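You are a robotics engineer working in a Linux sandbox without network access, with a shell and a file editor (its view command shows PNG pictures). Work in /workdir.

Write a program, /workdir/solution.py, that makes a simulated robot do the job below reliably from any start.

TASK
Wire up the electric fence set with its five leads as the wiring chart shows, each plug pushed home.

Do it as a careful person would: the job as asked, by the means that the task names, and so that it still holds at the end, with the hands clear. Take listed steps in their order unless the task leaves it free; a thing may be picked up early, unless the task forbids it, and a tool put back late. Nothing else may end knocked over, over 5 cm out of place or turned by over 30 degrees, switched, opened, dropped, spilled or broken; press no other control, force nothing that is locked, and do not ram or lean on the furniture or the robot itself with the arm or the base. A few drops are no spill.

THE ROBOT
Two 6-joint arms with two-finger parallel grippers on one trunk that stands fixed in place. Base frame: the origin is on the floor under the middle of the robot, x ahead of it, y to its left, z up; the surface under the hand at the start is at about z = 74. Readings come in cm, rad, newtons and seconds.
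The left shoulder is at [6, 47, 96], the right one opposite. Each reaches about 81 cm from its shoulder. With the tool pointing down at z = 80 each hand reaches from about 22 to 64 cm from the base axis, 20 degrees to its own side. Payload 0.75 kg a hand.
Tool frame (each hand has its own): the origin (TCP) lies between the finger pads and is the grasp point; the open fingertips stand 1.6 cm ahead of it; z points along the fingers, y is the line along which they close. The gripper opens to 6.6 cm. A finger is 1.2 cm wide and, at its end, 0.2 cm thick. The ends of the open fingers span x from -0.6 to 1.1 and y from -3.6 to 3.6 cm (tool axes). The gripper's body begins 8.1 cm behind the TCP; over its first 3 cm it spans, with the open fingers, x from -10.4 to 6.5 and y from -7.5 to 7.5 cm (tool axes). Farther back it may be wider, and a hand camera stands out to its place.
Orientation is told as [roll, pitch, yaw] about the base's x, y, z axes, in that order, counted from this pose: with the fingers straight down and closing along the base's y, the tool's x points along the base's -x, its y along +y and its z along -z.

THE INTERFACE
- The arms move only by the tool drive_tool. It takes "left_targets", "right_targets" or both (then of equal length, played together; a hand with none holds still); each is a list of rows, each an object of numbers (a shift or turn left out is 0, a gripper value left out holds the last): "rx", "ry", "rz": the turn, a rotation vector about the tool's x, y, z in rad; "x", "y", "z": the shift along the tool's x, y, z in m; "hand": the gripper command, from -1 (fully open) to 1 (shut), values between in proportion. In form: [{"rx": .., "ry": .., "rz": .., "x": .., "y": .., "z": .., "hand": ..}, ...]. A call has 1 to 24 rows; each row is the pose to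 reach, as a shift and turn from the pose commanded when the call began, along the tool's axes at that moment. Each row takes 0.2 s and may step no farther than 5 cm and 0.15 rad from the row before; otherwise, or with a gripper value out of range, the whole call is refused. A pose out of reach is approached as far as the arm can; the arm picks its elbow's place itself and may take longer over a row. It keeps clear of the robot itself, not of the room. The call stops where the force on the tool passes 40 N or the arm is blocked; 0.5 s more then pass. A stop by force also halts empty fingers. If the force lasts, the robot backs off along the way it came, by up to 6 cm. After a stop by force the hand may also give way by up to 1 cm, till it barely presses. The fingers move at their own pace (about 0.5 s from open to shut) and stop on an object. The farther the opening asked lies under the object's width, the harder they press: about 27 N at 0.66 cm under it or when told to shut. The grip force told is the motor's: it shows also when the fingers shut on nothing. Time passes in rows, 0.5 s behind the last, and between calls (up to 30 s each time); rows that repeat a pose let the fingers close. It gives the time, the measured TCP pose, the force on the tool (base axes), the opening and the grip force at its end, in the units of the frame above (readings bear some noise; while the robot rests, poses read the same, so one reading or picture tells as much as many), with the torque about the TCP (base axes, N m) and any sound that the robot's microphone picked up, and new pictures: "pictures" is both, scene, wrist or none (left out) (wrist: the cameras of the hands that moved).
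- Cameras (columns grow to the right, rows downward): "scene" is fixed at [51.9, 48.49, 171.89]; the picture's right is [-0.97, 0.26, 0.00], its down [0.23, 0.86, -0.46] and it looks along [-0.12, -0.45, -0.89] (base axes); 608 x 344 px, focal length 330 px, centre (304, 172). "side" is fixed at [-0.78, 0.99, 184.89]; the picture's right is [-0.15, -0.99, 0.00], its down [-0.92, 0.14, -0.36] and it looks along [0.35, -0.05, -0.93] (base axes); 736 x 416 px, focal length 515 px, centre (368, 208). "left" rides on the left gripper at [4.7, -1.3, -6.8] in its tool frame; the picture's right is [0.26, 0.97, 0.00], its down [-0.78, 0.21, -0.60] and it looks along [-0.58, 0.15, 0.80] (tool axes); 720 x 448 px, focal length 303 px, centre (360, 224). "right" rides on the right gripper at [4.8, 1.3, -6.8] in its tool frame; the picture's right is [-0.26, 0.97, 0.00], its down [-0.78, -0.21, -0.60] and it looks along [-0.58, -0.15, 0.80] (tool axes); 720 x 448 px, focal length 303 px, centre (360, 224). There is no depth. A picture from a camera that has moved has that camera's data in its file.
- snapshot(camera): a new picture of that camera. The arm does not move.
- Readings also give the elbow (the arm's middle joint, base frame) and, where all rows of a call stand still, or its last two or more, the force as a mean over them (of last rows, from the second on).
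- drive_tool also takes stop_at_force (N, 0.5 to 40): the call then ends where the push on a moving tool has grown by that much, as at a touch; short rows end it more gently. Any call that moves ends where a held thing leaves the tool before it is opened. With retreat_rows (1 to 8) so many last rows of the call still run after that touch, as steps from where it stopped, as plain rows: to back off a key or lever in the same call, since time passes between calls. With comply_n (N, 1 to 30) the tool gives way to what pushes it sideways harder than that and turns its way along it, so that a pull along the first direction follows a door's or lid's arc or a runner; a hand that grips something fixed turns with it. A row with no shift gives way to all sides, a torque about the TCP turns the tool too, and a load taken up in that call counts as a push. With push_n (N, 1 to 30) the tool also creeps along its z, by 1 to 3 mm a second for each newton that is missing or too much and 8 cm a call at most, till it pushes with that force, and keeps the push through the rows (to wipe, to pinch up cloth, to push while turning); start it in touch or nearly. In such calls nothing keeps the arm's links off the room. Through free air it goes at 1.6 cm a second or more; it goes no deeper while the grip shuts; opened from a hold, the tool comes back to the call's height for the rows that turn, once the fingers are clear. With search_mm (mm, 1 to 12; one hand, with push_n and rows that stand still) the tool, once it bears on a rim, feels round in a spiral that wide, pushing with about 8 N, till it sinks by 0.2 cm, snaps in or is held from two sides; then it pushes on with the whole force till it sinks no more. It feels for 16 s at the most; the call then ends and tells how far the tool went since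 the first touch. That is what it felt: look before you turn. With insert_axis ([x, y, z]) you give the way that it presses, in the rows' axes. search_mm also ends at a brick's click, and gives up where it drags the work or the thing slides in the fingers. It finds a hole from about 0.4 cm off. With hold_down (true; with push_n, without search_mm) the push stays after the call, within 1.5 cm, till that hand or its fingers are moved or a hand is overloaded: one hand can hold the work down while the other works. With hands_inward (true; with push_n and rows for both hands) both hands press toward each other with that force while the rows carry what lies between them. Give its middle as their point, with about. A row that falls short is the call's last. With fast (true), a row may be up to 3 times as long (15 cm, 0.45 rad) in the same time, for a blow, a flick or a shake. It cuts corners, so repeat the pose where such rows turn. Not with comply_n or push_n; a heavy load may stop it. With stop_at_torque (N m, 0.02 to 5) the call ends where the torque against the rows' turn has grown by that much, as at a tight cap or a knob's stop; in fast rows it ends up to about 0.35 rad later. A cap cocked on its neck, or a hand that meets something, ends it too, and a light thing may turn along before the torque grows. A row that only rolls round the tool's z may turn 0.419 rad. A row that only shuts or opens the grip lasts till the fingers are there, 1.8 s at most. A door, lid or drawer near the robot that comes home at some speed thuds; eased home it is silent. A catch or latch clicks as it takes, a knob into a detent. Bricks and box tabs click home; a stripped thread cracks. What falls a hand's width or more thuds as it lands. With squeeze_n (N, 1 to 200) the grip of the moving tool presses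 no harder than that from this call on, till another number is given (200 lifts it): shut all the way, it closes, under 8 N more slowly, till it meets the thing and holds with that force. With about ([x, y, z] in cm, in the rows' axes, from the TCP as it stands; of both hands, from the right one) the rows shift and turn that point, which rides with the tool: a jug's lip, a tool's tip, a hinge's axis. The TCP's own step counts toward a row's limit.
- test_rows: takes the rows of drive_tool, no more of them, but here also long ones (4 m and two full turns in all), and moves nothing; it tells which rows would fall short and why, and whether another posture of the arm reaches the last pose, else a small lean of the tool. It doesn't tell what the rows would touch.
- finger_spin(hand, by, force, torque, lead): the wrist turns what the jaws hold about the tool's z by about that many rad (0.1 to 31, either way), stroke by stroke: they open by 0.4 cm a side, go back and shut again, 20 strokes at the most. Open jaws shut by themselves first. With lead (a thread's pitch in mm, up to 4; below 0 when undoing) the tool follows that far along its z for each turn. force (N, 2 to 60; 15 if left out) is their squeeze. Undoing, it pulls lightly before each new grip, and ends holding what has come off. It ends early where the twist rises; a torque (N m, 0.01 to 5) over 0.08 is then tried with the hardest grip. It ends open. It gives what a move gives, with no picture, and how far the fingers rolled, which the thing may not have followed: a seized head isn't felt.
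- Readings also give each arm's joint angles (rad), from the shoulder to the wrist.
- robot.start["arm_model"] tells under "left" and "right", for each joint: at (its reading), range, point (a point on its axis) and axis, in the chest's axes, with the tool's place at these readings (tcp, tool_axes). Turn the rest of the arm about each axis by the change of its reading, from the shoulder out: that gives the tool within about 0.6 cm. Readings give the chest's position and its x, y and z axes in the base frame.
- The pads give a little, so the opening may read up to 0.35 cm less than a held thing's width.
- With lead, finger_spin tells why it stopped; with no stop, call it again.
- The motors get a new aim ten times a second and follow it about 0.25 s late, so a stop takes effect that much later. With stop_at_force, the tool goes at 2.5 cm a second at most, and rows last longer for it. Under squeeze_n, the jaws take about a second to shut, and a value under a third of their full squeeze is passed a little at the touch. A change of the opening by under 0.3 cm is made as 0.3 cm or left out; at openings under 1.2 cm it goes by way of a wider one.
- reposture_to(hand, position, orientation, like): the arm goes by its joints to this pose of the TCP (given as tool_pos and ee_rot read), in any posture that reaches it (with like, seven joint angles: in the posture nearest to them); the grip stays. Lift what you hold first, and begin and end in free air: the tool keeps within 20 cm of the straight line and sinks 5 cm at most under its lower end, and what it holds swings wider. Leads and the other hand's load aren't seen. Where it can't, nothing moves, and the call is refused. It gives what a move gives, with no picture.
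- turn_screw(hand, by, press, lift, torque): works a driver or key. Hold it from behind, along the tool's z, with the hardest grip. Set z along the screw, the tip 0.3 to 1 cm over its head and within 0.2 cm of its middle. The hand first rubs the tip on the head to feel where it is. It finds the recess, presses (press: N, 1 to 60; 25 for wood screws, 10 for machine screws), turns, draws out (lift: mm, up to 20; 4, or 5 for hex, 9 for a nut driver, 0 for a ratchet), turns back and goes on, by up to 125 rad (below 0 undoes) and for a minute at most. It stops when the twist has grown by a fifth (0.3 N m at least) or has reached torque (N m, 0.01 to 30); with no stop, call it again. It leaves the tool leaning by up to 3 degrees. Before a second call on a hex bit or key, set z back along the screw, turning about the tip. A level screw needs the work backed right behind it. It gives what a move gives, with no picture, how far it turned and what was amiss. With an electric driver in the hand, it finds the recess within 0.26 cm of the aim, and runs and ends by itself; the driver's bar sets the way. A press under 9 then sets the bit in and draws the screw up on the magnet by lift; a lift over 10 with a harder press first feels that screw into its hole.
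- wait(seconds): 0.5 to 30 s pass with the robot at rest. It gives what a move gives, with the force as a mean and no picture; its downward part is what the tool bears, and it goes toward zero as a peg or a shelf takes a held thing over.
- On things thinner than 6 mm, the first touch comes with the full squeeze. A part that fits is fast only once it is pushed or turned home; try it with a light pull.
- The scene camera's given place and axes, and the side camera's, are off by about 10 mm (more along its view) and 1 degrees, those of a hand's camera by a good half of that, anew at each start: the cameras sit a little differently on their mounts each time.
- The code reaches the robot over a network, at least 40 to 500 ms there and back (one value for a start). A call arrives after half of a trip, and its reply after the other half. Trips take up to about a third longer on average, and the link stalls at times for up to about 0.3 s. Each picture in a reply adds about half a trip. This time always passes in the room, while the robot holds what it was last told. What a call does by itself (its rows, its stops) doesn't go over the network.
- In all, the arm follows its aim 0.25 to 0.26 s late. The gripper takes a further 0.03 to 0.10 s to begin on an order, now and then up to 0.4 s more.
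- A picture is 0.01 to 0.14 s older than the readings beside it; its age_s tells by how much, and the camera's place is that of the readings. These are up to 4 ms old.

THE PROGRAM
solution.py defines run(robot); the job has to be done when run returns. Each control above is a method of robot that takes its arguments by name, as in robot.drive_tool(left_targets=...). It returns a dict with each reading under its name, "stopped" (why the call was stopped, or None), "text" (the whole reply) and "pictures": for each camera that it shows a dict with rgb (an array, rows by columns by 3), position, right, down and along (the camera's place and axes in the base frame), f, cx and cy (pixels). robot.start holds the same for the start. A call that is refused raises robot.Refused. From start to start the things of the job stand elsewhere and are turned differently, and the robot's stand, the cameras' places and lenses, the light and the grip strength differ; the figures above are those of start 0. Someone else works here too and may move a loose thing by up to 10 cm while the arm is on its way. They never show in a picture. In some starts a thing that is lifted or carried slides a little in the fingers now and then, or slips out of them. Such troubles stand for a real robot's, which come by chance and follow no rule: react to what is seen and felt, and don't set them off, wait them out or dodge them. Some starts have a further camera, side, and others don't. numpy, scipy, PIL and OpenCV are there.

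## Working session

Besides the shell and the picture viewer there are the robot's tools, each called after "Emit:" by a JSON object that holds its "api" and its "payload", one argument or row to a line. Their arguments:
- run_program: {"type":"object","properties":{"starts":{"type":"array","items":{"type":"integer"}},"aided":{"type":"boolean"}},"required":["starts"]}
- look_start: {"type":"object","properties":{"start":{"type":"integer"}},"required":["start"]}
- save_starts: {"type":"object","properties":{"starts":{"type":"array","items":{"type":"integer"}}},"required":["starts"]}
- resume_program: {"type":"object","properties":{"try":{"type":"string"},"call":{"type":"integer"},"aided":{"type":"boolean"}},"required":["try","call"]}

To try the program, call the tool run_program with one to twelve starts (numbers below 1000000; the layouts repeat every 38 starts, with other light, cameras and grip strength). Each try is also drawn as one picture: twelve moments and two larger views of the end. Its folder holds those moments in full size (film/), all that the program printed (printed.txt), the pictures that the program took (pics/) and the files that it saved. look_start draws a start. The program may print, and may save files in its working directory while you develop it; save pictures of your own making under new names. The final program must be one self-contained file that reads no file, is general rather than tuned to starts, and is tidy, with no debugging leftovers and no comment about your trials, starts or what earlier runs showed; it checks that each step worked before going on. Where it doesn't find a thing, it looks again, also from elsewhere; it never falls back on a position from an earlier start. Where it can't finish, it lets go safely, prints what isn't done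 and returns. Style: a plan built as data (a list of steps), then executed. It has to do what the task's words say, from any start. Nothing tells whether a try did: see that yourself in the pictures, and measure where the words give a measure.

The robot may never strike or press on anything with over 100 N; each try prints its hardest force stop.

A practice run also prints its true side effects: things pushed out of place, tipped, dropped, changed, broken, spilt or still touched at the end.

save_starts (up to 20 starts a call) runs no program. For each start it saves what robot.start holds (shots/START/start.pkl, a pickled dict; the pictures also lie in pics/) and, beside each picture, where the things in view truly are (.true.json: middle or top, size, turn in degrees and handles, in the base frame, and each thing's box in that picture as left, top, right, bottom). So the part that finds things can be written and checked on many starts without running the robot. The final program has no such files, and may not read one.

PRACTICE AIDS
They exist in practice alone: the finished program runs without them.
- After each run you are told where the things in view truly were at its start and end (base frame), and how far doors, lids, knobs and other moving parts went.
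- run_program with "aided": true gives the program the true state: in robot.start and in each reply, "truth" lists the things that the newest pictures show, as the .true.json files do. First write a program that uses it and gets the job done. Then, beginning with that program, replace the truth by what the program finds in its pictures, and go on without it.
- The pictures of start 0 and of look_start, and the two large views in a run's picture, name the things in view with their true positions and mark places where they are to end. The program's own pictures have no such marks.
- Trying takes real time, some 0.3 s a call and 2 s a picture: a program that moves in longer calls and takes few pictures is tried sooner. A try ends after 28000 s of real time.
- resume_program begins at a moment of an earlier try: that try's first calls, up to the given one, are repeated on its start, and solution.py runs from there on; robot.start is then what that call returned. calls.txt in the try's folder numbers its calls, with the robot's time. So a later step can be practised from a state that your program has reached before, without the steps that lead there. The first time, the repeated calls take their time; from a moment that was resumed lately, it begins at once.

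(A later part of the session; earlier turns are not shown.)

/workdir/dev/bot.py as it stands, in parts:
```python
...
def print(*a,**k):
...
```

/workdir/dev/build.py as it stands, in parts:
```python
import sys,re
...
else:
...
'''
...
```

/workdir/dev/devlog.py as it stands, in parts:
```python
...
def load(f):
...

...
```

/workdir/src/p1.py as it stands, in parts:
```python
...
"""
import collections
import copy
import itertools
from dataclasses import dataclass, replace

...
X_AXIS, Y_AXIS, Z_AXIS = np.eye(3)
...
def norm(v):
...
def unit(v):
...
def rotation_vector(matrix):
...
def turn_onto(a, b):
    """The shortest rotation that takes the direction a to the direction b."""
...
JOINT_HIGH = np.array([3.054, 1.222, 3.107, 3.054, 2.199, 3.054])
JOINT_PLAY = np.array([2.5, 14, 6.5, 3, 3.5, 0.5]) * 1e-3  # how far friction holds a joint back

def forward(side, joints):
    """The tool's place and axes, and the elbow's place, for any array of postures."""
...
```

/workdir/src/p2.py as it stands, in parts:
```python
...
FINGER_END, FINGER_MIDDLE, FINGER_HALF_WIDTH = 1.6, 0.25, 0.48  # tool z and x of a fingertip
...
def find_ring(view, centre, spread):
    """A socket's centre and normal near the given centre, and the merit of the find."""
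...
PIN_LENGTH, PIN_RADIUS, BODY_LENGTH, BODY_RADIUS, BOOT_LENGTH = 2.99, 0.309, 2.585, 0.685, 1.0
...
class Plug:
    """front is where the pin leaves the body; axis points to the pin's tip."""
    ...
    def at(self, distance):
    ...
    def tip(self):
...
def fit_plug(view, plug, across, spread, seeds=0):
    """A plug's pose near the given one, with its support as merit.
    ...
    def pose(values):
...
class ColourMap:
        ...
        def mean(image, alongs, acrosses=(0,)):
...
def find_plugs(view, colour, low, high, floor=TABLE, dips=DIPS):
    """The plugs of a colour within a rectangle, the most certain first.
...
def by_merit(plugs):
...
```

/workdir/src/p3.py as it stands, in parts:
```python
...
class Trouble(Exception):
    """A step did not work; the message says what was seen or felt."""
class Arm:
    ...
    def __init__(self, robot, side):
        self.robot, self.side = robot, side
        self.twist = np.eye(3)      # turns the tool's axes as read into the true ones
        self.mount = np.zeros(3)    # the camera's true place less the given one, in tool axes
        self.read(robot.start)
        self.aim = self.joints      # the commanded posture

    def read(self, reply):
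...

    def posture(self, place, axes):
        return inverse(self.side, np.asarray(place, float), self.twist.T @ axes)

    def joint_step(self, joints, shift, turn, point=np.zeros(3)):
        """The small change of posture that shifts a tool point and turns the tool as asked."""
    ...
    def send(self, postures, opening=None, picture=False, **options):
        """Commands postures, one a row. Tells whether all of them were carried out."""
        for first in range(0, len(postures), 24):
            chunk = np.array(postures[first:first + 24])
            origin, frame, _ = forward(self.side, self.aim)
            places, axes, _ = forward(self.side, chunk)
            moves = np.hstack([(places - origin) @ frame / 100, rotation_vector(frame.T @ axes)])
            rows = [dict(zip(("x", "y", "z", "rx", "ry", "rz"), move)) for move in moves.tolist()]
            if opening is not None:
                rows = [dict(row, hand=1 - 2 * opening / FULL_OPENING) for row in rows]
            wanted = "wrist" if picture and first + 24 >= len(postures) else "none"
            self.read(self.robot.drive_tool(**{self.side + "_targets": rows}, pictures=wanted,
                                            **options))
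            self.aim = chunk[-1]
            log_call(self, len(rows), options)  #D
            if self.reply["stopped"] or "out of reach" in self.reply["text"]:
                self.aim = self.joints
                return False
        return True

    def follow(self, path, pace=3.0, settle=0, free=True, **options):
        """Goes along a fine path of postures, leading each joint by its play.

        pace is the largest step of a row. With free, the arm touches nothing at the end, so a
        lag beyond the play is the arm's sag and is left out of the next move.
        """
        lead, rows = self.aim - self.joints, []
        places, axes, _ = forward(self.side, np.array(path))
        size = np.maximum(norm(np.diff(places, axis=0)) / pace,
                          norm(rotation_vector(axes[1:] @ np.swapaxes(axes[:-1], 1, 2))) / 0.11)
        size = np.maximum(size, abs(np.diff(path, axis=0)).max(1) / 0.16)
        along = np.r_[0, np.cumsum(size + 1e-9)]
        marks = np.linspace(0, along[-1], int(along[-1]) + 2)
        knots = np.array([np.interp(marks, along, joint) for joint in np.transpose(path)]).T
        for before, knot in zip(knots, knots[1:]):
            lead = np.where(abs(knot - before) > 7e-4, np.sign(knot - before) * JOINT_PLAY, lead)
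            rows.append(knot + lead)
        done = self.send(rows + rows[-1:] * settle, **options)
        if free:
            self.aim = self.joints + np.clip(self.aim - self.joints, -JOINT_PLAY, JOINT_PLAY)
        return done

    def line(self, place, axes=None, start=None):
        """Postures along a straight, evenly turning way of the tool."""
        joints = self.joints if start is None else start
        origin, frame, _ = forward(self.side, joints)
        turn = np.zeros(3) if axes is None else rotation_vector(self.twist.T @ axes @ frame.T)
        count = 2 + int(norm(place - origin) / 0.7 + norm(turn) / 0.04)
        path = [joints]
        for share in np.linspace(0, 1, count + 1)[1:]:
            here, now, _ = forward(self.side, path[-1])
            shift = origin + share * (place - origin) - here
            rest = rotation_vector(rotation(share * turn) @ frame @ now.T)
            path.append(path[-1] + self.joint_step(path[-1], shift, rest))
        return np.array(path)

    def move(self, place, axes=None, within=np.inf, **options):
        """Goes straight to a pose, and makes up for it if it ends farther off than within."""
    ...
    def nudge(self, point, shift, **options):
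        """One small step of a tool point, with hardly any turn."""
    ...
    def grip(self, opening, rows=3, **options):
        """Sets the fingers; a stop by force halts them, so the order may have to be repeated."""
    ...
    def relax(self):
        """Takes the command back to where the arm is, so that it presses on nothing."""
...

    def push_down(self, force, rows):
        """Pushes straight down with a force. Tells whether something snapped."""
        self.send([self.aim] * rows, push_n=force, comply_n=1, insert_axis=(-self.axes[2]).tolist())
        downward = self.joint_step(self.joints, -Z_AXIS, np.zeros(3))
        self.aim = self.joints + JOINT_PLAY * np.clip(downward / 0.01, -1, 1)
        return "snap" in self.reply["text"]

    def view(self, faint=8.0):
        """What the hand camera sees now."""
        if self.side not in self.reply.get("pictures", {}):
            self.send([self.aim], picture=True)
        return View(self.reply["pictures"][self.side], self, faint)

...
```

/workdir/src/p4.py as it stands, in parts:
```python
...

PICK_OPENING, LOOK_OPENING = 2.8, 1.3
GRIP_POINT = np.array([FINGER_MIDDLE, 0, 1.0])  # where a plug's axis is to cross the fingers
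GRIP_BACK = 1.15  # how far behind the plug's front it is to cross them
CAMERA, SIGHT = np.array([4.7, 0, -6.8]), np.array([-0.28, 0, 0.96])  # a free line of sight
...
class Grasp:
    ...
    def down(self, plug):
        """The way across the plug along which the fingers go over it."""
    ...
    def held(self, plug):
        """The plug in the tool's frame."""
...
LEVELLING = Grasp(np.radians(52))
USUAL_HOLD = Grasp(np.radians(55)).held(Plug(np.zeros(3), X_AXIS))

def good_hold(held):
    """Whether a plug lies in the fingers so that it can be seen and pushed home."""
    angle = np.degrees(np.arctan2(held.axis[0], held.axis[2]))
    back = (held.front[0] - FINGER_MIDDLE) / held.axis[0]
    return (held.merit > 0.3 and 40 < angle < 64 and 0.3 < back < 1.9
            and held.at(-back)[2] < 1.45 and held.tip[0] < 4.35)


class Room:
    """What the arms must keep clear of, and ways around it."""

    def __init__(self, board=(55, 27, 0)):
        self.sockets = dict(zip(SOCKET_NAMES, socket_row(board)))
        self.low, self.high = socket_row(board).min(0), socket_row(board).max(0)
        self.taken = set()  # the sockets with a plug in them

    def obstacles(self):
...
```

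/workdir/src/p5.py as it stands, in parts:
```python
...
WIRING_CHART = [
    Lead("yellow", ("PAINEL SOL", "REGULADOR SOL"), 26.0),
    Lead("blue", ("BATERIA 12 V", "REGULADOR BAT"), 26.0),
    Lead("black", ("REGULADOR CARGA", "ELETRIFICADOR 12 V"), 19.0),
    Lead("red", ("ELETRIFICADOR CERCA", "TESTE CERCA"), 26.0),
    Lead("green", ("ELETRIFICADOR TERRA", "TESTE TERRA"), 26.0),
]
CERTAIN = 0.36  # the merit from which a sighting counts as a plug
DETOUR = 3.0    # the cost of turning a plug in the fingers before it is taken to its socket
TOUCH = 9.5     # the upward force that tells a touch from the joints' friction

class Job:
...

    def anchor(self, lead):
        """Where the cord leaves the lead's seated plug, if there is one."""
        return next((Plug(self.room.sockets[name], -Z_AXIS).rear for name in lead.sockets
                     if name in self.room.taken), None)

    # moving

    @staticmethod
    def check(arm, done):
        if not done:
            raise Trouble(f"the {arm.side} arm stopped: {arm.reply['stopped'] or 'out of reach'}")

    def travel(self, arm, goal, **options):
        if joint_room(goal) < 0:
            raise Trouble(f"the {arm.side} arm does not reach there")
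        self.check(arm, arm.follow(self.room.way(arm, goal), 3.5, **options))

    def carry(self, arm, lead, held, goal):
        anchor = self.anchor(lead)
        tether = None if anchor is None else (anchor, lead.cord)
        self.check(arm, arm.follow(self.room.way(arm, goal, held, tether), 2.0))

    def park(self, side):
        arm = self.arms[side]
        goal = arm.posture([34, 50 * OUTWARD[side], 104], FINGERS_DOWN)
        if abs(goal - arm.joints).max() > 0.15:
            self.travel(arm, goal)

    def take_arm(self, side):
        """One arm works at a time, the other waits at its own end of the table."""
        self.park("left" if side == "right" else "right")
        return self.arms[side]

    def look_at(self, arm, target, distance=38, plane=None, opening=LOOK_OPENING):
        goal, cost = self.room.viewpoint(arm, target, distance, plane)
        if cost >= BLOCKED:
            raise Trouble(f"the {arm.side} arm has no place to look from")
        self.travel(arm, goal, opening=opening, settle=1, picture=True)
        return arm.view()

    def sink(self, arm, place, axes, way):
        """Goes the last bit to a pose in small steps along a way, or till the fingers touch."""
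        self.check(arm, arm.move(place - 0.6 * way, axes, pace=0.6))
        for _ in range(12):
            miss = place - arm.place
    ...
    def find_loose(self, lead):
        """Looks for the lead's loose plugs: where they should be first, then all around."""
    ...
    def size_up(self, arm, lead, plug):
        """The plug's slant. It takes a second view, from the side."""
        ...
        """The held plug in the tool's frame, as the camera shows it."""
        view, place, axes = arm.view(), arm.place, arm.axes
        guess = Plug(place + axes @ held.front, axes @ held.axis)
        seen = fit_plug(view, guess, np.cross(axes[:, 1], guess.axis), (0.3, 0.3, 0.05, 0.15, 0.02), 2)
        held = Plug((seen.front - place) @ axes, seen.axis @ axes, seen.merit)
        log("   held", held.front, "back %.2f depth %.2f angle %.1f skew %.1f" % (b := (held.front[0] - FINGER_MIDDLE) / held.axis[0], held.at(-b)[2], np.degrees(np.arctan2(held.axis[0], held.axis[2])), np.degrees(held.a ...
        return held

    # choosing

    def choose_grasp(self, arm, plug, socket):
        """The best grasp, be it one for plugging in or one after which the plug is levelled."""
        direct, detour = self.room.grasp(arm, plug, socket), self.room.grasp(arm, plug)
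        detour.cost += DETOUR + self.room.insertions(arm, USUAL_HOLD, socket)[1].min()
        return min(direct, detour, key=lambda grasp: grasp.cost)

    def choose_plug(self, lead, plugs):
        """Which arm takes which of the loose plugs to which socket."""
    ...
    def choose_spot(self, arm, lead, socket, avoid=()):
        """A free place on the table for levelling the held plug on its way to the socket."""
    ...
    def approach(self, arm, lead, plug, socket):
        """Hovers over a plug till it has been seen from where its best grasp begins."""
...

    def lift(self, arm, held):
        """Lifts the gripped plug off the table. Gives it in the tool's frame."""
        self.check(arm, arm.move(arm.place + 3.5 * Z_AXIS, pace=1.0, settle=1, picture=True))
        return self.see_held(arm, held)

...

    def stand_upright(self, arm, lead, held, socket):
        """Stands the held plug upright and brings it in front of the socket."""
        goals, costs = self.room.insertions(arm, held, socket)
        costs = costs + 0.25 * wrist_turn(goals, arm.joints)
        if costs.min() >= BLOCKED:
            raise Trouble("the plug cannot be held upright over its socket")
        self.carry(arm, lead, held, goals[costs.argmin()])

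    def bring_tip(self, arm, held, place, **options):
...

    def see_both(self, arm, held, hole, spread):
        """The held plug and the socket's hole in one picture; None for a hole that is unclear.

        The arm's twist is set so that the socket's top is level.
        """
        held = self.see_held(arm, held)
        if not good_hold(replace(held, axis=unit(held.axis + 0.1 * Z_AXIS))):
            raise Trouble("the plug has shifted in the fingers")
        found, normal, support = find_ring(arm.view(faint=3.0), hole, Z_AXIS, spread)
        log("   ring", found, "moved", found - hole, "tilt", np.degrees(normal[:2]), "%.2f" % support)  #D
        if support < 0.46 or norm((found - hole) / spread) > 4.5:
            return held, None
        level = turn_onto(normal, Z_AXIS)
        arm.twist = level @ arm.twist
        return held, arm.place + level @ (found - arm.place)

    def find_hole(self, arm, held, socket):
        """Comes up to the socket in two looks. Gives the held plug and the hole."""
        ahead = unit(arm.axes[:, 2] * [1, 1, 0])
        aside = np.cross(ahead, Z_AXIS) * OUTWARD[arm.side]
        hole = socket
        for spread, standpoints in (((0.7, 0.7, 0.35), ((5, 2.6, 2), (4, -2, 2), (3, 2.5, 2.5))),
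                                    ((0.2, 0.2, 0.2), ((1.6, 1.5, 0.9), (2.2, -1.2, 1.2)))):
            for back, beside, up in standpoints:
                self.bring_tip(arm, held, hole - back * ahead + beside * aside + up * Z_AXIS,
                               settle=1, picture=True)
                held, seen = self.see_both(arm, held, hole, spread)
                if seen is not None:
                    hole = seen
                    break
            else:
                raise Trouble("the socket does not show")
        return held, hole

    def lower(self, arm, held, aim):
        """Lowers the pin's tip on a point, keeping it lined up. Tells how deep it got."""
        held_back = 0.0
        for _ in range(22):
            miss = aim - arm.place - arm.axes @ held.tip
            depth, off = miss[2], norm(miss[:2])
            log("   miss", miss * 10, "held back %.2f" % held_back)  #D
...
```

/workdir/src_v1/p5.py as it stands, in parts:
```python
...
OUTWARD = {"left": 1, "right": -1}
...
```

```bash
cd /workdir && cp -r src src_024 && python - <<'EOF'
p='src/p1.py'; s=open(p).read()
s=s.replace("JOINT_PLAY = np.array([2.5, 14, 6.5, 3, 3.5, 0.5]) * 1e-3","JOINT_PLAY = np.array([3, 18.5, 8, 3, 4, 0.5]) * 1e-3")
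s=s.replace("import collections\nimport copy\n","import collections\nimport contextlib\nimport copy\n")
open(p,'w').write(s)

p='src/p3.py'; s=open(p).read()
s=s.replace('''        self.read(robot.start)
''','''        self.snaps = 0              # how many snaps were heard during this arm's moves
        self.read(robot.start)
''')
old=s[s.index('            self.read(self.robot.drive_tool('):s.index('            self.aim = chunk[-1]')]
s=s.replace(old,'''            try:
                self.read(self.robot.drive_tool(**{self.side + "_targets": rows}, pictures=wanted,
                                                **options))
            except self.robot.Refused as refusal:
                raise Trouble(f"the {self.side} arm refused a move: {refusal}") from refusal
            self.snaps += "snap" in self.reply["text"].partition("heard:")[2]
''')
old=s[s.index('    def follow('):s.index('    def line(')]
new='''    def follow(self, path, pace=3.0, settle=0, **options):
        """Goes along a fine path of postures, leading each joint by its play.

        pace is the largest step of a row. What a joint lags beyond its play at the end is the
        arm's sag, and is left out of the next move.
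        """
        start, lead, rows = self.joints, self.aim - self.joints, []
        places, axes, _ = forward(self.side, np.array(path))
        turns = norm(rotation_vector(axes[1:] @ np.swapaxes(axes[:-1], 1, 2)))
        steps = abs(np.diff(path, axis=0))
        size = np.max([norm(np.diff(places, axis=0)) / pace, turns / 0.11, steps.max(1) / 0.16], 0)
        along = np.r_[0, np.cumsum(size + 1e-9)]
        marks = np.linspace(0, along[-1], int(along[-1]) + 2)
        knots = np.array([np.interp(marks, along, joint) for joint in np.transpose(path)]).T
        for before, knot in zip(knots, knots[1:]):
            lead = np.where(abs(knot - before) > 7e-4, np.sign(knot - before) * JOINT_PLAY, lead)
            rows.append(knot + lead)
        if not self.send(rows + rows[-1:] * settle, **options):
            return False
        moved = self.joints - start
        lag = np.where(abs(moved) > 0.004, np.sign(moved), self.aim - self.joints)
        lag = np.clip(lag, -JOINT_PLAY, JOINT_PLAY)
        self.aim = self.joints + np.where(steps.sum(0) > 0.03, lead, lag)
        return True

'''
s=s.replace(old,new)
old=s[s.index('    def push_down('):s.index('    def view(')]
new='''    def push_down(self, force, rows):
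        """Pushes straight down with a force, giving way to the sides."""
        self.send([self.aim] * rows, push_n=force, comply_n=1, insert_axis=(-self.axes[2]).tolist())
        downward = self.joint_step(self.joints, -Z_AXIS, np.zeros(3))
        self.aim = self.joints + JOINT_PLAY * np.clip(downward / 0.01, -1, 1)

    def feel_down(self):
        """Feels round for a hole under what the hand holds."""
        self.send([self.aim] * 3, push_n=9, search_mm=3, insert_axis=(-self.axes[2]).tolist())
        self.aim = self.joints

'''
s=s.replace(old,new)
s=s.replace("def view(self, faint=8.0):","def view(self, faint=5.0):")
open(p,'w').write(s)

p='src/p4.py'; s=open(p).read()
s=s.replace("PICK_OPENING, LOOK_OPENING = 2.8, 1.3","PICK_OPENING, CAGE_OPENING, LOOK_OPENING = 2.8, 2.0, 1.3")
s=s.replace("GRIP_BACK = 1.15","GRIP_BACK = 1.4")
old=s[s.index('def good_hold('):s.index('class Room')]
new='''def grip_back(held):
    """How far behind its front a held plug crosses the fingers."""
    return (held.front[0] - FINGER_MIDDLE) / held.axis[0]


def good_hold(held, slack=0.0):
    """Whether a plug lies in the fingers so that it can be seen and pushed home."""
    angle, back = np.degrees(np.arctan2(held.axis[0], held.axis[2])), grip_back(held)
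    return (held.merit > 0.25 and 42 - 5 * slack < angle < 63 + 5 * slack
            and 0.85 - 0.6 * slack < back < 2 + 0.3 * slack
            and held.at(-back)[2] < 1.45 + 0.2 * slack and held.tip[0] < 4.3 + 0.2 * slack)


'''
s=s.replace(old,new)
open(p,'w').write(s)
EOF
grep -n "heard" runs/024_start0/log.txt | head -3; python - <<'EOF'
import sys; sys.path.insert(0,'/workdir/dev')
from devlog import load
import glob
d=load(sorted(glob.glob('/workdir/runs/024_start0/d/*.pkl'))[20]); print(d['text']); print([k for k in d])
EOF
```

```text
141:  [50] t=91 l n=15 p=[48.77 16.88 81.37] e=[-0.02  0.11 -1.45] F=[-8  9 26] w=1.28 q=[ 0.89  0.69  1.93 -1.98  0.88  2.67]   heard: snap
629:  [311] t=420 r n=15 p=[49.28  0.78 82.03] e=[ 0.04 -0.03 -1.14] F=[ 2  2 18] w=1.26 q=[ 1.04  0.92  1.3  -1.54  0.73  1.96]   heard: snap
707:  [347] t=479 r n=15 p=[ 49.29 -42.17  82.16] e=[ 0.04 -0.11 -1.07] F=[-5  1 28] w=1.26 q=[ 0.39  0.52  2.36 -2.32  0.97  2.88]   heard: snap
t: 100.4
left_tool_pos: [42.77, 16.85, 84.83]
left_ee_rot: [-0.044, -1.107, 0.048]
left_wrist_force: [3.9, -2.9, -4.7]
left_ft_torque: [-0.03, 0.13, -0.11]
left_gripper_width: 2.56
left_finger_force: 0.1
left_joint angles: [1.011, 0.51, 0.0, 2.08, -1.794, 0.888, 2.553]
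left_elbow: [16.5, 30.19, 119.29]
right_tool_pos: [33.8, -49.93, 104.42]
right_ee_rot: [0.012, -0.019, -0.002]
right_wrist_force: [1.2, -1.5, 0.2]
right_ft_torque: [0.02, 0.02, -0.01]
right_gripper_width: 1.32
right_finger_force: 0.0
right_joint angles: [-0.115, -0.272, 0.0, 1.913, 0.014, 1.484, -0.115]
right_elbow: [3.71, -46.71, 126.51]
left joints allow a turn about the tool's z of: [5.585, -0.524]
chest position: [-0.02, 0.01, 96.0]
chest axes: [[1.0, 0.0, 0.0], [0.0, 1.0, 0.0], [0.0, 0.0, 1.0]]
['stopped', 'text', 't', 'left_tool_pos', 'left_ee_rot', 'left_wrist_force', 'left_ft_torque', 'left_gripper_width', 'left_finger_force', 'left_joint angles', 'left_elbow', 'right_tool_pos', 'right_ee_rot', 'right_wrist_force', 'right_ft_torque', 'right_gripper_width', 'right_finger_force', 'right_joint angles', 'right_elbow', "left joints allow a turn about the tool's z of", 'chest position', 'chest axes', 'truth', 'pictures', 'side', 'twist', 'mount', 'n']
```

```bash
cd /workdir && python - <<'EOF'
p='src/p5.py'; s=open(p).read()
def sub(a,b,new):
    global s
    i=s.index(a); j=s.index(b,i) if b else len(s)
    s=s[:i]+new+s[j:]
s=s.replace("CERTAIN = 0.36","CERTAIN = 0.45")
sub('    @staticmethod\n    def refind(','    # choosing','''    @staticmethod
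    def refind(arm, lead, plug, within):
        """The plug as the camera shows it from just above."""
        view, middle = arm.view(), plug.middle[:2]
        plugs = find_plugs(view, lead.colour, middle - within, middle + within, plug.floor,
                           (max(plug.dip, 0),))
        starts = [seen for seen in plugs if seen.merit > 0.3][:1] + [plug]
        seen = by_merit(fit_plug(view, start, arm.axes[:, 1], (0.4, 0.3, 0.5, 0.1, 0.02), 1)
                        for start in starts)[0]
        log("   refind", seen.middle, seen.axis, "moved", seen.middle - plug.middle, "%.2f" % seen.merit, len(starts))  #D
        if seen.merit < (0.3 if len(starts) > 1 else 0.42):
            raise Trouble(f"the {lead.colour} plug is no longer where it lay")
        return seen

    @staticmethod
    def see_held(arm, held):
        """The held plug in the tool's frame, as the camera shows it."""
        view, place, axes = arm.view(), arm.place, arm.axes
        guess = Plug(place + axes @ held.front, axes @ held.axis)
        across = np.cross(axes[:, 1], guess.axis)
        seen = fit_plug(view, guess, across, (0.3, 0.3, 0.05, 0.15, 0.02), 2)
        if held.merit:
            unmoved = fit_plug(view, guess, across, (0.05, 0.05, 0.03, 0.02, 0.02))
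            log("     wide %.2f unmoved %.2f" % (seen.merit, unmoved.merit), (seen.tip - unmoved.tip) @ axes)  #D
            seen = unmoved if unmoved.merit > 0.9 * seen.merit else seen
        held = Plug((seen.front - place) @ axes, seen.axis @ axes, seen.merit)
        log("   held", held.front, "back %.2f depth %.2f angle %.1f skew %.1f" % (b := grip_back(held), held.at(-b)[2], np.degrees(np.arctan2(held.axis[0], held.axis[2])), np.degrees(held.axis[1])), "tip", held.tip, "%.2f" % held.merit)  #D
        return held

''')
sub('    def lift(self','    def stand_upright','''    def take(self, arm, lead, plug, grasp):
        """Lowers the open fingers round a plug and lifts it. Gives it in the tool's frame."""
        self.sink(arm, *grasp.pose(plug), grasp.down(plug))
        arm.grip(0, 4)
        if not arm.holds_plug:
            arm.grip(PICK_OPENING)
            raise Trouble(f"the fingers did not close on the {lead.colour} plug alone")
        self.check(arm, arm.move(arm.place + 3.5 * Z_AXIS, within=1.0, pace=1.0, picture=True))
        return self.see_held(arm, grasp.held(plug))

    def pick(self, arm, lead, plug, grasp):
        """Lines the fingers up with a plug from just above it, and takes it."""
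        for _ in range(3):
            place, axes = grasp.pose(plug)
            self.check(arm, arm.move(place - 1.8 * grasp.down(plug), axes, pace=1.5, settle=1,
                                     picture=True))
            plug = self.refind(arm, lead, plug, 2)
            place, axes = grasp.pose(plug)
            off = norm(np.cross(place - arm.place, grasp.down(plug)))
            if off < 0.6 and axes[:, 1] @ arm.axes[:, 1] > 0.99:
                break
        return self.take(arm, lead, plug, grasp)

    def set_down(self, arm, lead, held, spot):
        """Draws the held plug onto the table, where it turns in the eased fingers, and lets go."""
        place, axes = LEVELLING.pose(spot)
        self.carry(arm, lead, held, arm.posture(place + 3 * Z_AXIS - 2.5 * spot.axis, axes))
        arm.grip(0, 2, squeeze_n=7)
        self.check(arm, arm.move(place + 1.0 * Z_AXIS, axes, pace=0.7))
        self.sink(arm, place - 0.6 * Z_AXIS, axes, -Z_AXIS)
        arm.grip(CAGE_OPENING, squeeze_n=200, picture=True)

    def level(self, arm, lead, held, socket):
        """Lays the held plug flat and takes it anew, till it sits well for plugging in."""
        used = []
        while not good_hold(held):
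            if len(used) == 3:
                raise Trouble(f"the {lead.colour} plug does not sit well in the fingers")
            spot = self.choose_spot(arm, lead, socket, used)
            used.append(spot.front)
            self.set_down(arm, lead, held, spot)
            flat, back = LEVELLING.held(spot), np.clip(grip_back(held), 0.5, 2.2)
            guess = Plug(arm.place + arm.axes @ flat.at(back - GRIP_BACK), arm.axes @ flat.axis)
            plug = fit_plug(arm.view(), guess, arm.axes[:, 1], (0.5, 0.2, 0.15, 0.12, 0.08), 2)
            log("   caged", plug.middle, plug.axis, "off", (plug.front - guess.front) @ arm.axes, "%.2f" % plug.merit)  #D
            if plug.merit < 0.3:
                raise Trouble(f"the {lead.colour} plug has left the fingers")
            held = self.take(arm, lead, plug, LEVELLING)
        return held

''')
sub('    def see_both(',None,'''    def see_both(self, arm, held, hole, spread):
        """The held plug and the socket's hole in one picture; None for a hole that is unclear.

        The arm's twist is set so that the socket's top is level.
        """
        held = self.see_held(arm, held)
        if not good_hold(held, slack=1):
            raise Trouble("the plug has shifted in the fingers")
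        found, normal, merit = find_ring(arm.view(faint=3.0), hole, spread)
        log("   ring", found, "moved", found - hole, "tilt", np.degrees(normal[:2]), "%.2f" % merit)  #D
        if merit < 0.42 or norm((found - hole) / spread) > 4.5:
            return held, None
        level = turn_onto(normal, Z_AXIS)
        arm.twist = level @ arm.twist
        return held, arm.place + level @ (found - arm.place)

    def find_hole(self, arm, held, socket):
        """Comes up to the socket in two looks. Gives the held plug and the hole."""
        ahead = unit(arm.axes[:, 2] * [1, 1, 0])
        aside = np.cross(ahead, Z_AXIS) * OUTWARD[arm.side]
        hole = socket
        for spread, standpoints in LOOKS_AT_SOCKET:
            for back, beside, up in standpoints:
                self.bring_tip(arm, held, hole - back * ahead + beside * aside + up * Z_AXIS,
                               settle=1, picture=True)
                held, seen = self.see_both(arm, held, hole, spread)
                if seen is not None:
                    hole = seen
                    break
            else:
                raise Trouble("the socket does not show")
        return held, hole

    def lower(self, arm, held, hole):
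        """Lowers the pin's tip on the hole, keeping it lined up, till it is in or held back."""
        held_back = 0.0
        for _ in range(20):
            miss = hole - arm.locate(held.tip)
            depth, off = miss[2], norm(miss[:2])
            log("   miss", miss * 10, "held back %.2f" % held_back)  #D
            if depth > 0.25 or held_back > 0.4:
                break
            drop = 0.15 if off < 0.12 or not -0.35 < depth < 0.05 else 0.0
            height = arm.place[2]
            self.check(arm, arm.nudge(held.tip, 0.7 * miss * [1, 1, 0] - drop * Z_AXIS))
            if depth > -0.1:
                held_back = max(0, held_back + 0.8 * drop - (height - arm.place[2]))

    def enter(self, arm, held, hole):
        """Lines the pin up with the hole and slides it in. Gives the held plug and the hole."""
        def depth():
            return (hole - arm.locate(held.tip))[2]

        for _ in range(7):
            self.bring_tip(arm, held, hole + 0.6 * Z_AXIS, settle=1, picture=True)
            held, seen = self.see_both(arm, held, hole, (0.1, 0.1, 0.1))
            hole = hole if seen is None else seen
            off = norm((hole - arm.locate(held.tip))[:2])
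            if off > 0.5 or arm.axes[2] @ held.axis > -np.cos(0.08):
                continue
            self.lower(arm, held, hole - 0.05 * unit(arm.axes[:, 2] * [1, 1, 0]))
            log("   entry depth %.2f" % depth())  #D
            if depth() > 0.2:
                arm.push_down(7, 8)
                log("   light push depth %.2f" % depth())  #D
            if depth() < ENTERED:
                arm.feel_down()
                log("   felt depth %.2f" % depth())  #D
            if depth() > ENTERED:
                held = self.see_held(arm, held)
                if depth() > ENTERED - 0.2 and good_hold(held, slack=1):
                    return held, hole
            arm.view()  #D
            self.check(arm, arm.move(arm.place + (depth() + 1) * Z_AXIS, within=0.6, pace=0.6))
            held = replace(held, merit=0)
        raise Trouble("the pin does not find the hole")

    def regrip(self, arm, held, hole):
        """Takes hold of a plug that stands in its socket anew, higher up and in line with it."""
        height = max(0, (arm.locate(self.see_held(arm, held).front) - hole)[2])
        if height > PIN_LENGTH - ENTERED + 0.3:
            raise Trouble("the pin has left the hole")
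        arm.grip(CAGE_OPENING + 0.3)
        axes = turn_onto(arm.axes @ USUAL_HOLD.axis, -Z_AXIS) @ arm.axes
        place = hole + (height + 0.3) * Z_AXIS - axes @ USUAL_HOLD.front
        self.check(arm, arm.move(place, axes, within=0.2, pace=0.5))
        arm.grip(0, 4, picture=True)
        log("   regrip at height %.2f" % height)  #D
        if not arm.holds_plug:
            raise Trouble("the plug has fallen out of its socket")
        return Plug(USUAL_HOLD.at(0.3), USUAL_HOLD.axis)

    def press(self, arm, held, hole, snaps):
        """Pushes the entered plug down till the count of snaps grows. Tells whether it did."""
        for attempt, force in enumerate((26, 30, 28, 30, 28, 30, 30, 30)):
            if arm.snaps > snaps:
                break
            if attempt in (2, 4, 6):
                held = self.regrip(arm, held, hole)
            arm.push_down(force, 15)
            log("   push", force, "front over hole", (arm.locate(held.front) - hole) * 10, arm.snaps > snaps)  #D
            arm.push_down(1, 8)
        return arm.snaps > snaps

    def let_go(self, arm):
        self.check(arm, arm.grip(2.6))
        self.check(arm, arm.move(arm.place - 1.5 * arm.axes[:, 2] + 0.6 * Z_AXIS, within=0.7,
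                                 pace=0.7))
        self.check(arm, arm.move(arm.place - 5 * arm.axes[:, 2], pace=1.5))

    def recover(self, arm, lead, socket):
        """Puts down what the hand holds, and draws back."""
        arm.relax()
        if arm.holds_plug:
            with contextlib.suppress(Trouble):
                self.check(arm, arm.move(arm.place + 3.5 * Z_AXIS, within=1.0, pace=1.0))
                self.set_down(arm, lead, USUAL_HOLD, self.choose_spot(arm, lead, socket))
        arm.grip(PICK_OPENING, squeeze_n=200)
        if arm.place[2] < 90:
            arm.move(arm.place + 2 * Z_AXIS - 3 * arm.axes[:, 2], within=1.5, pace=1.5)

    # the steps

    def plug_in(self, lead):
        """One try at getting one more plug of the lead home."""
        side, plug, name = self.choose_plug(lead, self.find_loose(lead))
        arm, socket = self.take_arm(side), self.room.sockets[name]
        log("plug in", lead.colour, name, side, plug.middle)  #D
        twist = arm.twist
        try:
            plug, grasp = self.approach(arm, lead, self.size_up(arm, lead, plug), socket)
            held = self.level(arm, lead, self.pick(arm, lead, plug, grasp), socket)
            self.stand_upright(arm, lead, held, socket)
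            held, hole = self.find_hole(arm, held, socket)
            snaps = arm.snaps
            home = self.press(arm, *self.enter(arm, held, hole), snaps)
            self.room.taken.add(name)
            self.loose[lead] = []
            print(f"The {lead.colour} plug in {name}", "is home." if home else "is NOT home.")
            self.let_go(arm)
        except Trouble:
            self.recover(arm, lead, socket)
            if name not in self.room.taken:
                raise
        finally:
            arm.twist = twist

    def plan(self):
        """The steps that are left after the survey: the leads nearest to the board come first."""
        def nearness(lead):
            return np.mean([plug.front[0] for plug in self.loose[lead]] or [0])

        return [Step(f"plug in one end of the {lead.colour} lead", self.plug_in, (lead,))
                for lead in sorted(WIRING_CHART, key=nearness, reverse=True)
                for _ in lead.sockets]


@dataclass
class Step:
    title: str
    action: callable
    arguments: tuple = ()

    def attempt(self, tries=3):
        for _ in range(tries):
            try:
                self.action(*self.arguments)
                return True
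            except Trouble as trouble:
                print(f"TROUBLE in the step '{self.title}': {trouble}.")
        return False


def execute(plan, rounds=2):
    """Carries out the steps; one that keeps failing waits till the others are done."""
    for _ in range(rounds):
        plan = [step for step in plan if not step.attempt()]
    for step in plan:
        print("NOT DONE:", step.title)
    return not plan


def run(robot):
    job = Job(robot)
    if execute([Step("find the board and the leads", job.survey)]):
        execute(job.plan())
    execute([Step(f"draw the {side} hand clear", job.park, (side,)) for side in OUTWARD])
''')
s=s.replace('''TOUCH = 9.5 ''','''ENTERED = 0.9   # how deep a pin slides into its hole at the least before it has to be pushed
# The looks at a socket, the second closer: how far off it may be, and the standpoints of the
# pin's tip to try (before it, beside it, above it).
LOOKS_AT_SOCKET = [((0.7, 0.7, 0.35), ((5, -2.3, 2), (4, 2.8, 2), (3, -2.5, 2.5))),
                   ((0.2, 0.2, 0.2), ((1.6, -1.4, 0.9), (2.0, 1.5, 1.1)))]
TOUCH = 9.5 ''')
s=s.replace("arm.move(arm.place + 3.5 * Z_AXIS, within=1.0, pace=1.0, picture=True))\n        return self.see_held","arm.move(arm.place + 3.5 * Z_AXIS, within=1.0, pace=1.0))\n        return self.see_held")
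open(p,'w').write(s)
p='src/p3.py'; s=open(p).read()
s=s.replace('''    def posture(self, place, axes):''','''    def locate(self, point):
        """Where a point of the tool is."""
        return self.place + self.axes @ point

    def posture(self, place, axes):''')
open(p,'w').write(s)
EOF
python dev/build.py final p1 p2 p3 p4 p5 && python dev/names.py | tail -40; python dev/build.py dev p1 p2 p3 p4 p5; free -m; nproc
```

```text
undefined set()
unused ['_', '__init__']
long lines 16 of 1479
               total        used        free      shared  buff/cache   available
Mem:            3984         360        3621          13         230        3623
Swap:              0           0           0
2
```

Emit:
{"api": "run_program", "payload": {
  "starts": [2,7,4,5,9,12,20,27],
  "aided": true
}}

```text
start 2: the program ran to its end; ended at 1150 s after 748 calls; force stops 1, the hardest at 40 N; side effects: none; picture: runs/029_start2/film.png
truly, at the start (base frame, cm): yellow lead middle [39.6, 14.6, 74.3]; yellow jack plug middle [41.6, 32.2, 74.7], turned 174.0 degrees; yellow jack plug middle [37.7, -3.0, 74.7], turned 174.0 degrees; blue lead middle [32.7, 16.7, 74.3]; blue jack plug middle [31.5, 34.3, 74.7], turned -176.0 degrees; blue jack plug middle [33.9, -1.0, 74.7], turned -176.0 degrees; black lead middle [25.4, -16.5, 74.3]; black jack plug middle [22.8, -2.6, 74.7], turned -169.0 degrees; black jack plug middle [28.1, -30.5, 74.7], turned -169.0 degrees; red lead middle [29.0, -31.9, 74.3]; red jack plug middle [30.9, -14.3, 74.7], turned 174.0 degrees; red jack plug middle [27.1, -49.5, 74.7], turned 174.0 degrees; green lead middle [42.4, -23.1, 74.3]; green jack plug middle [42.4, -5.5, 74.7], turned -180.0 degrees; green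 jack plug middle [42.4, -40.8, 74.7], turned -180.0 degrees
truly, at the end (base frame, cm): yellow lead middle [49.0, 17.2, 82.9]; yellow jack plug middle [50.0, 27.5, 80.5], turned 46.0 degrees; yellow jack plug middle [50.0, 6.2, 80.5], turned 91.0 degrees; blue lead middle [50.6, 10.4, 89.3]; blue jack plug middle [50.0, 17.0, 80.9], turned -25.0 degrees; blue jack plug middle [50.0, 1.0, 80.5], turned 82.0 degrees; black lead middle [48.1, -7.5, 86.6]; black jack plug middle [50.0, -4.2, 80.5], turned -57.0 degrees; black jack plug middle [50.0, -13.3, 80.5], turned 91.0 degrees; red lead middle [50.9, -29.1, 89.7]; red jack plug middle [50.0, -20.0, 80.5], turned -82.0 degrees; red jack plug middle [50.0, -36.5, 80.5], turned 14.0 degrees; green lead middle [50.8, -34.6, 89.6]; green jack plug middle [50.0, -25.7, 80.5], turned -83.0 degrees; green jack plug middle [50.0, -42.5, 80.5], turned 52.0 degrees

start 7: the program ran to its end; ended at 1014 s after 620 calls; force stops 3, the hardest at 40 N; side effects: none; picture: runs/029_start7/film.png
truly, at the start (base frame, cm): yellow lead middle [51.5, 10.8, 74.3]; yellow jack plug middle [51.7, 28.5, 74.7], turned 179.0 degrees; yellow jack plug middle [51.2, -6.9, 74.7], turned 179.0 degrees; blue lead middle [44.8, 11.8, 74.3]; blue jack plug middle [46.7, 29.4, 74.7], turned 174.0 degrees; blue jack plug middle [42.8, -5.8, 74.7], turned 174.0 degrees; black lead middle [35.8, -20.8, 74.3]; black jack plug middle [37.2, -6.6, 74.7], turned 174.0 degrees; black jack plug middle [34.4, -34.9, 74.7], turned 174.0 degrees; red lead middle [40.5, -34.9, 74.3]; red jack plug middle [43.7, -17.4, 74.7], turned 170.0 degrees; red jack plug middle [37.3, -52.3, 74.7], turned 170.0 degrees; green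 lead middle [46.2, -39.2, 74.3]; green jack plug middle [50.4, -22.0, 74.7], turned 166.0 degrees; green jack plug middle [42.1, -56.4, 74.7], turned 166.0 degrees
truly, at the end (base frame, cm): yellow lead middle [60.0, 12.0, 85.5]; yellow jack plug middle [60.0, 22.5, 80.5], turned -136.0 degrees; yellow jack plug middle [60.0, 1.2, 80.5], turned -154.0 degrees; blue lead middle [56.5, 4.7, 88.1]; blue jack plug middle [60.0, 12.0, 80.5], turned -97.0 degrees; blue jack plug middle [60.0, -4.0, 80.5], turned 49.0 degrees; black lead middle [59.5, -13.6, 87.6]; black jack plug middle [60.0, -9.2, 80.5], turned -85.0 degrees; black jack plug middle [60.0, -18.3, 80.5], turned 113.0 degrees; red lead middle [60.7, -32.0, 89.0]; red jack plug middle [60.0, -25.0, 80.5], turned -47.0 degrees; red jack plug middle [60.0, -41.5, 80.5], turned 75.0 degrees; green lead middle [61.4, -37.4, 88.6]; green jack plug middle [60.0, -30.7, 80.5], turned -8.0 degrees; green jack plug middle [60.0, -47.5, 80.5], turned 66.0 degrees

start 4: the program ran to its end; ended at 1373 s after 829 calls; force stops 1, the hardest at 41 N; side effects: none; picture: runs/029_start4/film.png
truly, at the start (base frame, cm): yellow lead middle [40.5, 18.0, 74.3]; yellow jack plug middle [41.6, 35.7, 74.7], turned 176.0 degrees; yellow jack plug middle [39.4, 0.3, 74.7], turned 176.0 degrees; blue lead middle [35.9, 13.5, 74.3]; blue jack plug middle [36.4, 31.2, 74.7], turned 178.0 degrees; blue jack plug middle [35.4, -4.2, 74.7], turned 178.0 degrees; black lead middle [30.3, -21.5, 74.3]; black jack plug middle [28.1, -7.6, 74.7], turned -178.0 degrees; black jack plug middle [35.4, -34.6, 74.7], turned -154.0 degrees; red lead middle [32.7, -37.7, 74.3]; red jack plug middle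 [32.9, -20.0, 74.7], turned 180.0 degrees; red jack plug middle [32.6, -55.4, 74.7], turned 179.0 degrees; green lead middle [40.0, -33.7, 74.3]; green jack plug middle [39.1, -16.1, 74.7], turned -177.0 degrees; green jack plug middle [41.0, -51.4, 74.7], turned -177.0 degrees; wiring chart middle [73.6, -12.8, 87.4], turned -99.0 degrees
truly, at the end (base frame, cm): yellow lead middle [50.5, 17.4, 88.2]; yellow jack plug middle [50.0, 27.5, 80.5], turned -58.0 degrees; yellow jack plug middle [50.0, 6.2, 80.5], turned 96.0 degrees; blue lead middle [43.6, 8.9, 81.3]; blue jack plug middle [30.5, 16.8, 74.7], turned -129.0 degrees; blue jack plug middle [50.0, 1.0, 80.5], turned 77.0 degrees; black lead middle [47.8, -13.7, 84.1]; black jack plug middle [50.0, -4.2, 80.5], turned 137.0 degrees; black jack plug middle [45.6, -26.5, 78.8], turned -124.0 degrees; red lead middle [48.1, -28.0, 82.9]; red jack plug middle [50.0, -20.0, 80.5], turned -80.0 degrees; red jack plug middle [50.0, -36.5, 80.5], turned 80.0 degrees; green lead middle [50.2, -35.0, 89.7]; green jack plug middle [50.0, -25.7, 80.6], turned -97.0 degrees; green jack plug middle [50.0, -42.5, 80.5], turned 44.0 degrees

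start 5: the program ran to its end; ended at 1168 s after 785 calls; force stops 0; side effects: none; picture: runs/029_start5/film.png
truly, at the start (base frame, cm): yellow lead middle [38.7, 13.8, 74.3]; yellow jack plug middle [36.3, 31.4, 74.7], turned -172.0 degrees; yellow jack plug middle [41.1, -3.7, 74.7], turned -172.0 degrees; blue lead middle [31.5, 10.0, 74.3]; blue jack plug middle [29.5, 27.5, 74.7], turned -174.0 degrees; blue jack plug middle [33.4, -7.6, 74.7], turned -174.0 degrees; black lead middle [25.9, -21.3, 74.3]; black jack plug middle [27.4, -7.2, 74.7], turned 174.0 degrees; black jack plug middle [24.5, -35.4, 74.7], turned 174.0 degrees; red lead middle [27.8, -35.3, 74.3]; red jack plug middle [32.1, -18.2, 74.7], turned 166.0 degrees; red jack plug middle [23.5, -52.5, 74.7], turned 166.0 degrees; green lead middle [40.6, -34.2, 74.3]; green jack plug middle [40.6, -16.5, 74.7], turned -180.0 degrees; green jack plug middle [40.6, -51.9, 74.7], turned 180.0 degrees; wiring chart middle [73.3, -25.0, 87.4], turned -84.0 degrees
truly, at the end (base frame, cm): yellow lead middle [50.0, 10.9, 83.9]; yellow jack plug middle [50.0, 22.5, 80.5], turned -90.0 degrees; blue lead middle [50.4, 5.3, 89.2]; blue jack plug middle [50.0, 12.0, 80.6], turned -6.0 degrees; blue jack plug middle [50.0, -4.0, 80.6], turned 67.0 degrees; black lead middle [51.9, -13.5, 88.3]; black jack plug middle [50.0, -9.2, 80.5], turned -83.0 degrees; black jack plug middle [50.0, -18.3, 80.5], turned 115.0 degrees; red lead middle [51.1, -33.9, 89.7]; red jack plug middle [50.0, -25.0, 80.5], turned -82.0 degrees; red jack plug middle [50.0, -41.5, 80.5], turned 33.0 degrees; green lead middle [51.4, -39.6, 89.5]; green jack plug middle [50.0, -30.7, 80.5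], turned -103.0 degrees; green jack plug middle [50.0, -47.5, 80.5], turned 71.0 degrees

start 9: the program ran to its end; ended at 1520 s after 795 calls; force stops 1, the hardest at 42 N; side effects: none; picture: runs/029_start9/film.png
truly, at the start (base frame, cm): yellow lead middle [38.6, 15.8, 74.3]; yellow jack plug middle [39.2, 33.5, 74.7], turned 178.0 degrees; yellow jack plug middle [38.0, -1.9, 74.7], turned 178.0 degrees; blue lead middle [28.8, 9.3, 74.4]; blue jack plug middle [32.7, 26.4, 74.7], turned 165.0 degrees; blue jack plug middle [23.3, -7.7, 74.7], turned 165.0 degrees; black lead middle [26.1, -5.4, 74.3]; black jack plug middle [26.9, 8.8, 74.7], turned 176.0 degrees; black jack plug middle [25.2, -19.5, 74.7], turned 176.0 degrees; red lead middle [36.1, -39.8, 74.3]; red jack plug middle [32.7, -22.5, 74.7], turned -169.0 degrees; red jack plug middle [39.6, -57.2, 74.7], turned -169.0 degrees; green lead middle [39.0, -30.5, 74.3]; green jack plug middle [39.0, -12.8, 74.7], turned 180.0 degrees; green jack plug middle [39.0, -48.2, 74.7], turned -180.0 degrees; wiring chart middle [72.4, -10.8, 87.4], turned -86.0 degrees
truly, at the end (base frame, cm): yellow lead middle [49.5, 17.4, 85.7]; yellow jack plug middle [50.0, 27.5, 80.5], turned -93.0 degrees; yellow jack plug middle [50.0, 6.2, 80.5], turned 32.0 degrees; blue lead middle [47.7, 9.2, 89.3]; blue jack plug middle [50.0, 17.0, 80.5], turned -75.0 degrees; blue jack plug middle [50.0, 1.0, 80.5], turned -47.0 degrees; black lead middle [52.0, -6.0, 85.3]; black jack plug middle [47.1, -1.1, 80.9], turned -70.0 degrees; black jack plug middle [50.0, -13.3, 80.5], turned 165.0 degrees; red lead middle [53.4, -29.8, 85.2]; red jack plug middle [50.0, -20.0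, 80.5], turned -82.0 degrees; red jack plug middle [50.0, -36.5, 80.5], turned 12.0 degrees; green lead middle [47.7, -32.5, 79.7]; green jack plug middle [50.0, -25.7, 80.5], turned -94.0 degrees; green jack plug middle [37.7, -42.8, 74.8], turned 152.0 degrees

start 12: the program ran to its end; ended at 1375 s after 876 calls; force stops 0; side effects: none; picture: runs/029_start12/film.png
truly, at the start (base frame, cm): yellow lead middle [39.1, 17.0, 74.3]; yellow jack plug middle [38.2, 34.7, 74.7], turned -177.0 degrees; yellow jack plug middle [40.1, -0.6, 74.7], turned -177.0 degrees; blue lead middle [32.2, 13.1, 74.3]; blue jack plug middle [32.1, 30.7, 74.7], turned -180.0 degrees; blue jack plug middle [32.2, -4.6, 74.7], turned -180.0 degrees; black lead middle [24.6, -12.0, 74.3]; black jack plug middle [27.2, 2.0, 74.7], turned 170.0 degrees; black jack plug middle [22.1, -25.9, 74.7], turned 170.0 degrees; red lead middle [37.0, -39.3, 74.7]; red jack plug middle [36.8, -21.5, 74.7], turned -175.0 degrees; red jack plug middle [39.7, -56.8, 74.7], turned -175.0 degrees; green lead middle [38.5, -28.7, 74.3]; green jack plug middle [40.6, -11.1, 74.7], turned 173.0 degrees; green jack plug middle [36.4, -46.3, 74.7], turned 173.0 degrees; wiring chart middle [72.9, -15.0, 87.4], turned -89.0 degrees
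truly, at the end (base frame, cm): yellow lead middle [46.6, 15.1, 86.2]; yellow jack plug middle [50.0, 27.5, 80.5], turned -96.0 degrees; yellow jack plug middle [50.0, 6.2, 80.5], turned 38.0 degrees; blue lead middle [51.1, 10.4, 84.0]; blue jack plug middle [50.0, 17.0, 80.5], turned -46.0 degrees; blue jack plug middle [50.0, 1.0, 80.5], turned 80.0 degrees; black lead middle [49.6, -9.9, 88.4]; black jack plug middle [50.0, -4.2, 80.5], turned -81.0 degrees; black jack plug middle [50.0, -13.3, 80.5], turned -32.0 degrees; red lead middle [49.3, -27.5, 89.7]; red jack plug middle [50.0, -20.0, 80.5], turned 129.0 degrees; red jack plug middle [50.0, -36.5, 80.5], turned -150.0 degrees; green lead middle [49.8, -32.8, 89.0]; green jack plug middle [50.0, -25.7, 80.5], turned -36.0 degrees; green jack plug middle [50.0, -42.5, 80.5], turned 87.0 degrees

start 20: the program ran to its end; ended at 1445 s after 699 calls; force stops 0; side effects: none; picture: runs/029_start20/film.png
truly, at the start (base frame, cm): yellow lead middle [40.1, 11.1, 74.3]; yellow jack plug middle [38.5, 28.7, 74.7], turned -175.0 degrees; yellow jack plug middle [41.7, -6.6, 74.7], turned -175.0 degrees; blue lead middle [29.4, 12.6, 74.3]; blue jack plug middle [25.9, 29.8, 74.7], turned -171.0 degrees; blue jack plug middle [31.4, -5.1, 74.7], turned -171.0 degrees; black lead middle [28.7, -6.8, 74.3]; black jack plug middle [28.8, 7.4, 74.7], turned 180.0 degrees; black jack plug middle [28.7, -21.0, 74.7], turned 180.0 degrees; red lead middle [31.0, -37.4, 74.3]; red jack plug middle [33.4, -19.9, 74.7], turned 172.0 degrees; red jack plug middle [28.6, -54.9, 74.7], turned 172.0 degrees; green lead middle [38.3, -32.7, 74.3]; green jack plug middle [40.5, -15.1,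 74.7], turned 173.0 degrees; green jack plug middle [36.2, -50.2, 74.7], turned 173.0 degrees
truly, at the end (base frame, cm): yellow lead middle [51.0, 11.5, 88.6]; yellow jack plug middle [50.0, 22.5, 80.5], turned -78.0 degrees; yellow jack plug middle [50.0, 1.2, 80.5], turned 4.0 degrees; blue lead middle [49.9, 5.3, 88.9]; blue jack plug middle [50.0, 12.0, 80.5], turned 26.0 degrees; blue jack plug middle [50.0, -4.0, 80.5], turned 66.0 degrees; black lead middle [48.0, -13.7, 86.7]; black jack plug middle [50.0, -9.2, 80.5], turned 45.0 degrees; black jack plug middle [50.0, -18.3, 80.5], turned 89.0 degrees; red lead middle [52.0, -33.7, 89.4]; red jack plug middle [50.0, -25.0, 80.5], turned -97.0 degrees; red jack plug middle [50.0, -41.5, 80.5], turned 51.0 degrees; green lead middle [45.2, -39.6, 81.6]; green jack plug middle [32.0, -35.1, 74.7], turned -112.0 degrees; green jack plug middle [50.0, -47.5, 80.5], turned 81.0 degrees

start 27: the program ran to its end; ended at 1679 s after 903 calls; force stops 0; side effects: none; picture: runs/029_start27/film.png
truly, at the start (base frame, cm): yellow lead middle [41.2, 14.1, 74.3]; yellow jack plug middle [42.0, 31.8, 74.7], turned 177.0 degrees; yellow jack plug middle [40.3, -3.6, 74.7], turned 177.0 degrees; blue lead middle [28.4, 13.6, 74.3]; blue jack plug middle [24.2, 30.8, 74.7], turned -166.0 degrees; blue jack plug middle [32.5, -3.6, 74.7], turned -166.0 degrees; black lead middle [25.7, -12.7, 74.3]; black jack plug middle [23.2, 1.2, 74.7], turned -170.0 degrees; black jack plug middle [28.3, -26.7, 74.7], turned -170.0 degrees; red lead middle [28.9, -30.0, 74.3]; red jack plug middle [31.0, -12.4, 74.7], turned 173.0 degrees; red jack plug middle [26.8, -47.5, 74.7], turned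 173.0 degrees; green lead middle [35.2, -33.7, 74.3]; green jack plug middle [34.5, -16.0, 74.7], turned -178.0 degrees; green jack plug middle [35.9, -51.3, 74.7], turned -178.0 degrees; wiring chart middle [72.9, -9.5, 87.4], turned -96.0 degrees
truly, at the end (base frame, cm): yellow lead middle [50.6, 17.5, 88.0]; yellow jack plug middle [50.0, 27.5, 80.5], turned -39.0 degrees; yellow jack plug middle [50.0, 6.2, 80.5], turned 96.0 degrees; blue lead middle [48.9, 10.3, 89.0]; blue jack plug middle [50.0, 17.0, 80.7], turned -2.0 degrees; blue jack plug middle [50.0, 1.0, 80.5], turned 80.0 degrees; black lead middle [48.8, -7.6, 87.0]; black jack plug middle [50.0, -4.2, 80.5], turned -58.0 degrees; black jack plug middle [50.0, -13.3, 80.6], turned 78.0 degrees; red lead middle [51.6, -28.9, 89.6]; red jack plug middle [50.0, -20.0, 80.5], turned -83.0 degrees; red jack plug middle [50.0, -36.5, 80.5], turned 37.0 degrees; green lead middle [51.1, -35.2, 89.2]; green jack plug middle [50.0, -25.7, 80.5], turned -84.0 degrees; green jack plug middle [50.0, -42.5, 80.5], turned 47.0 degrees
```

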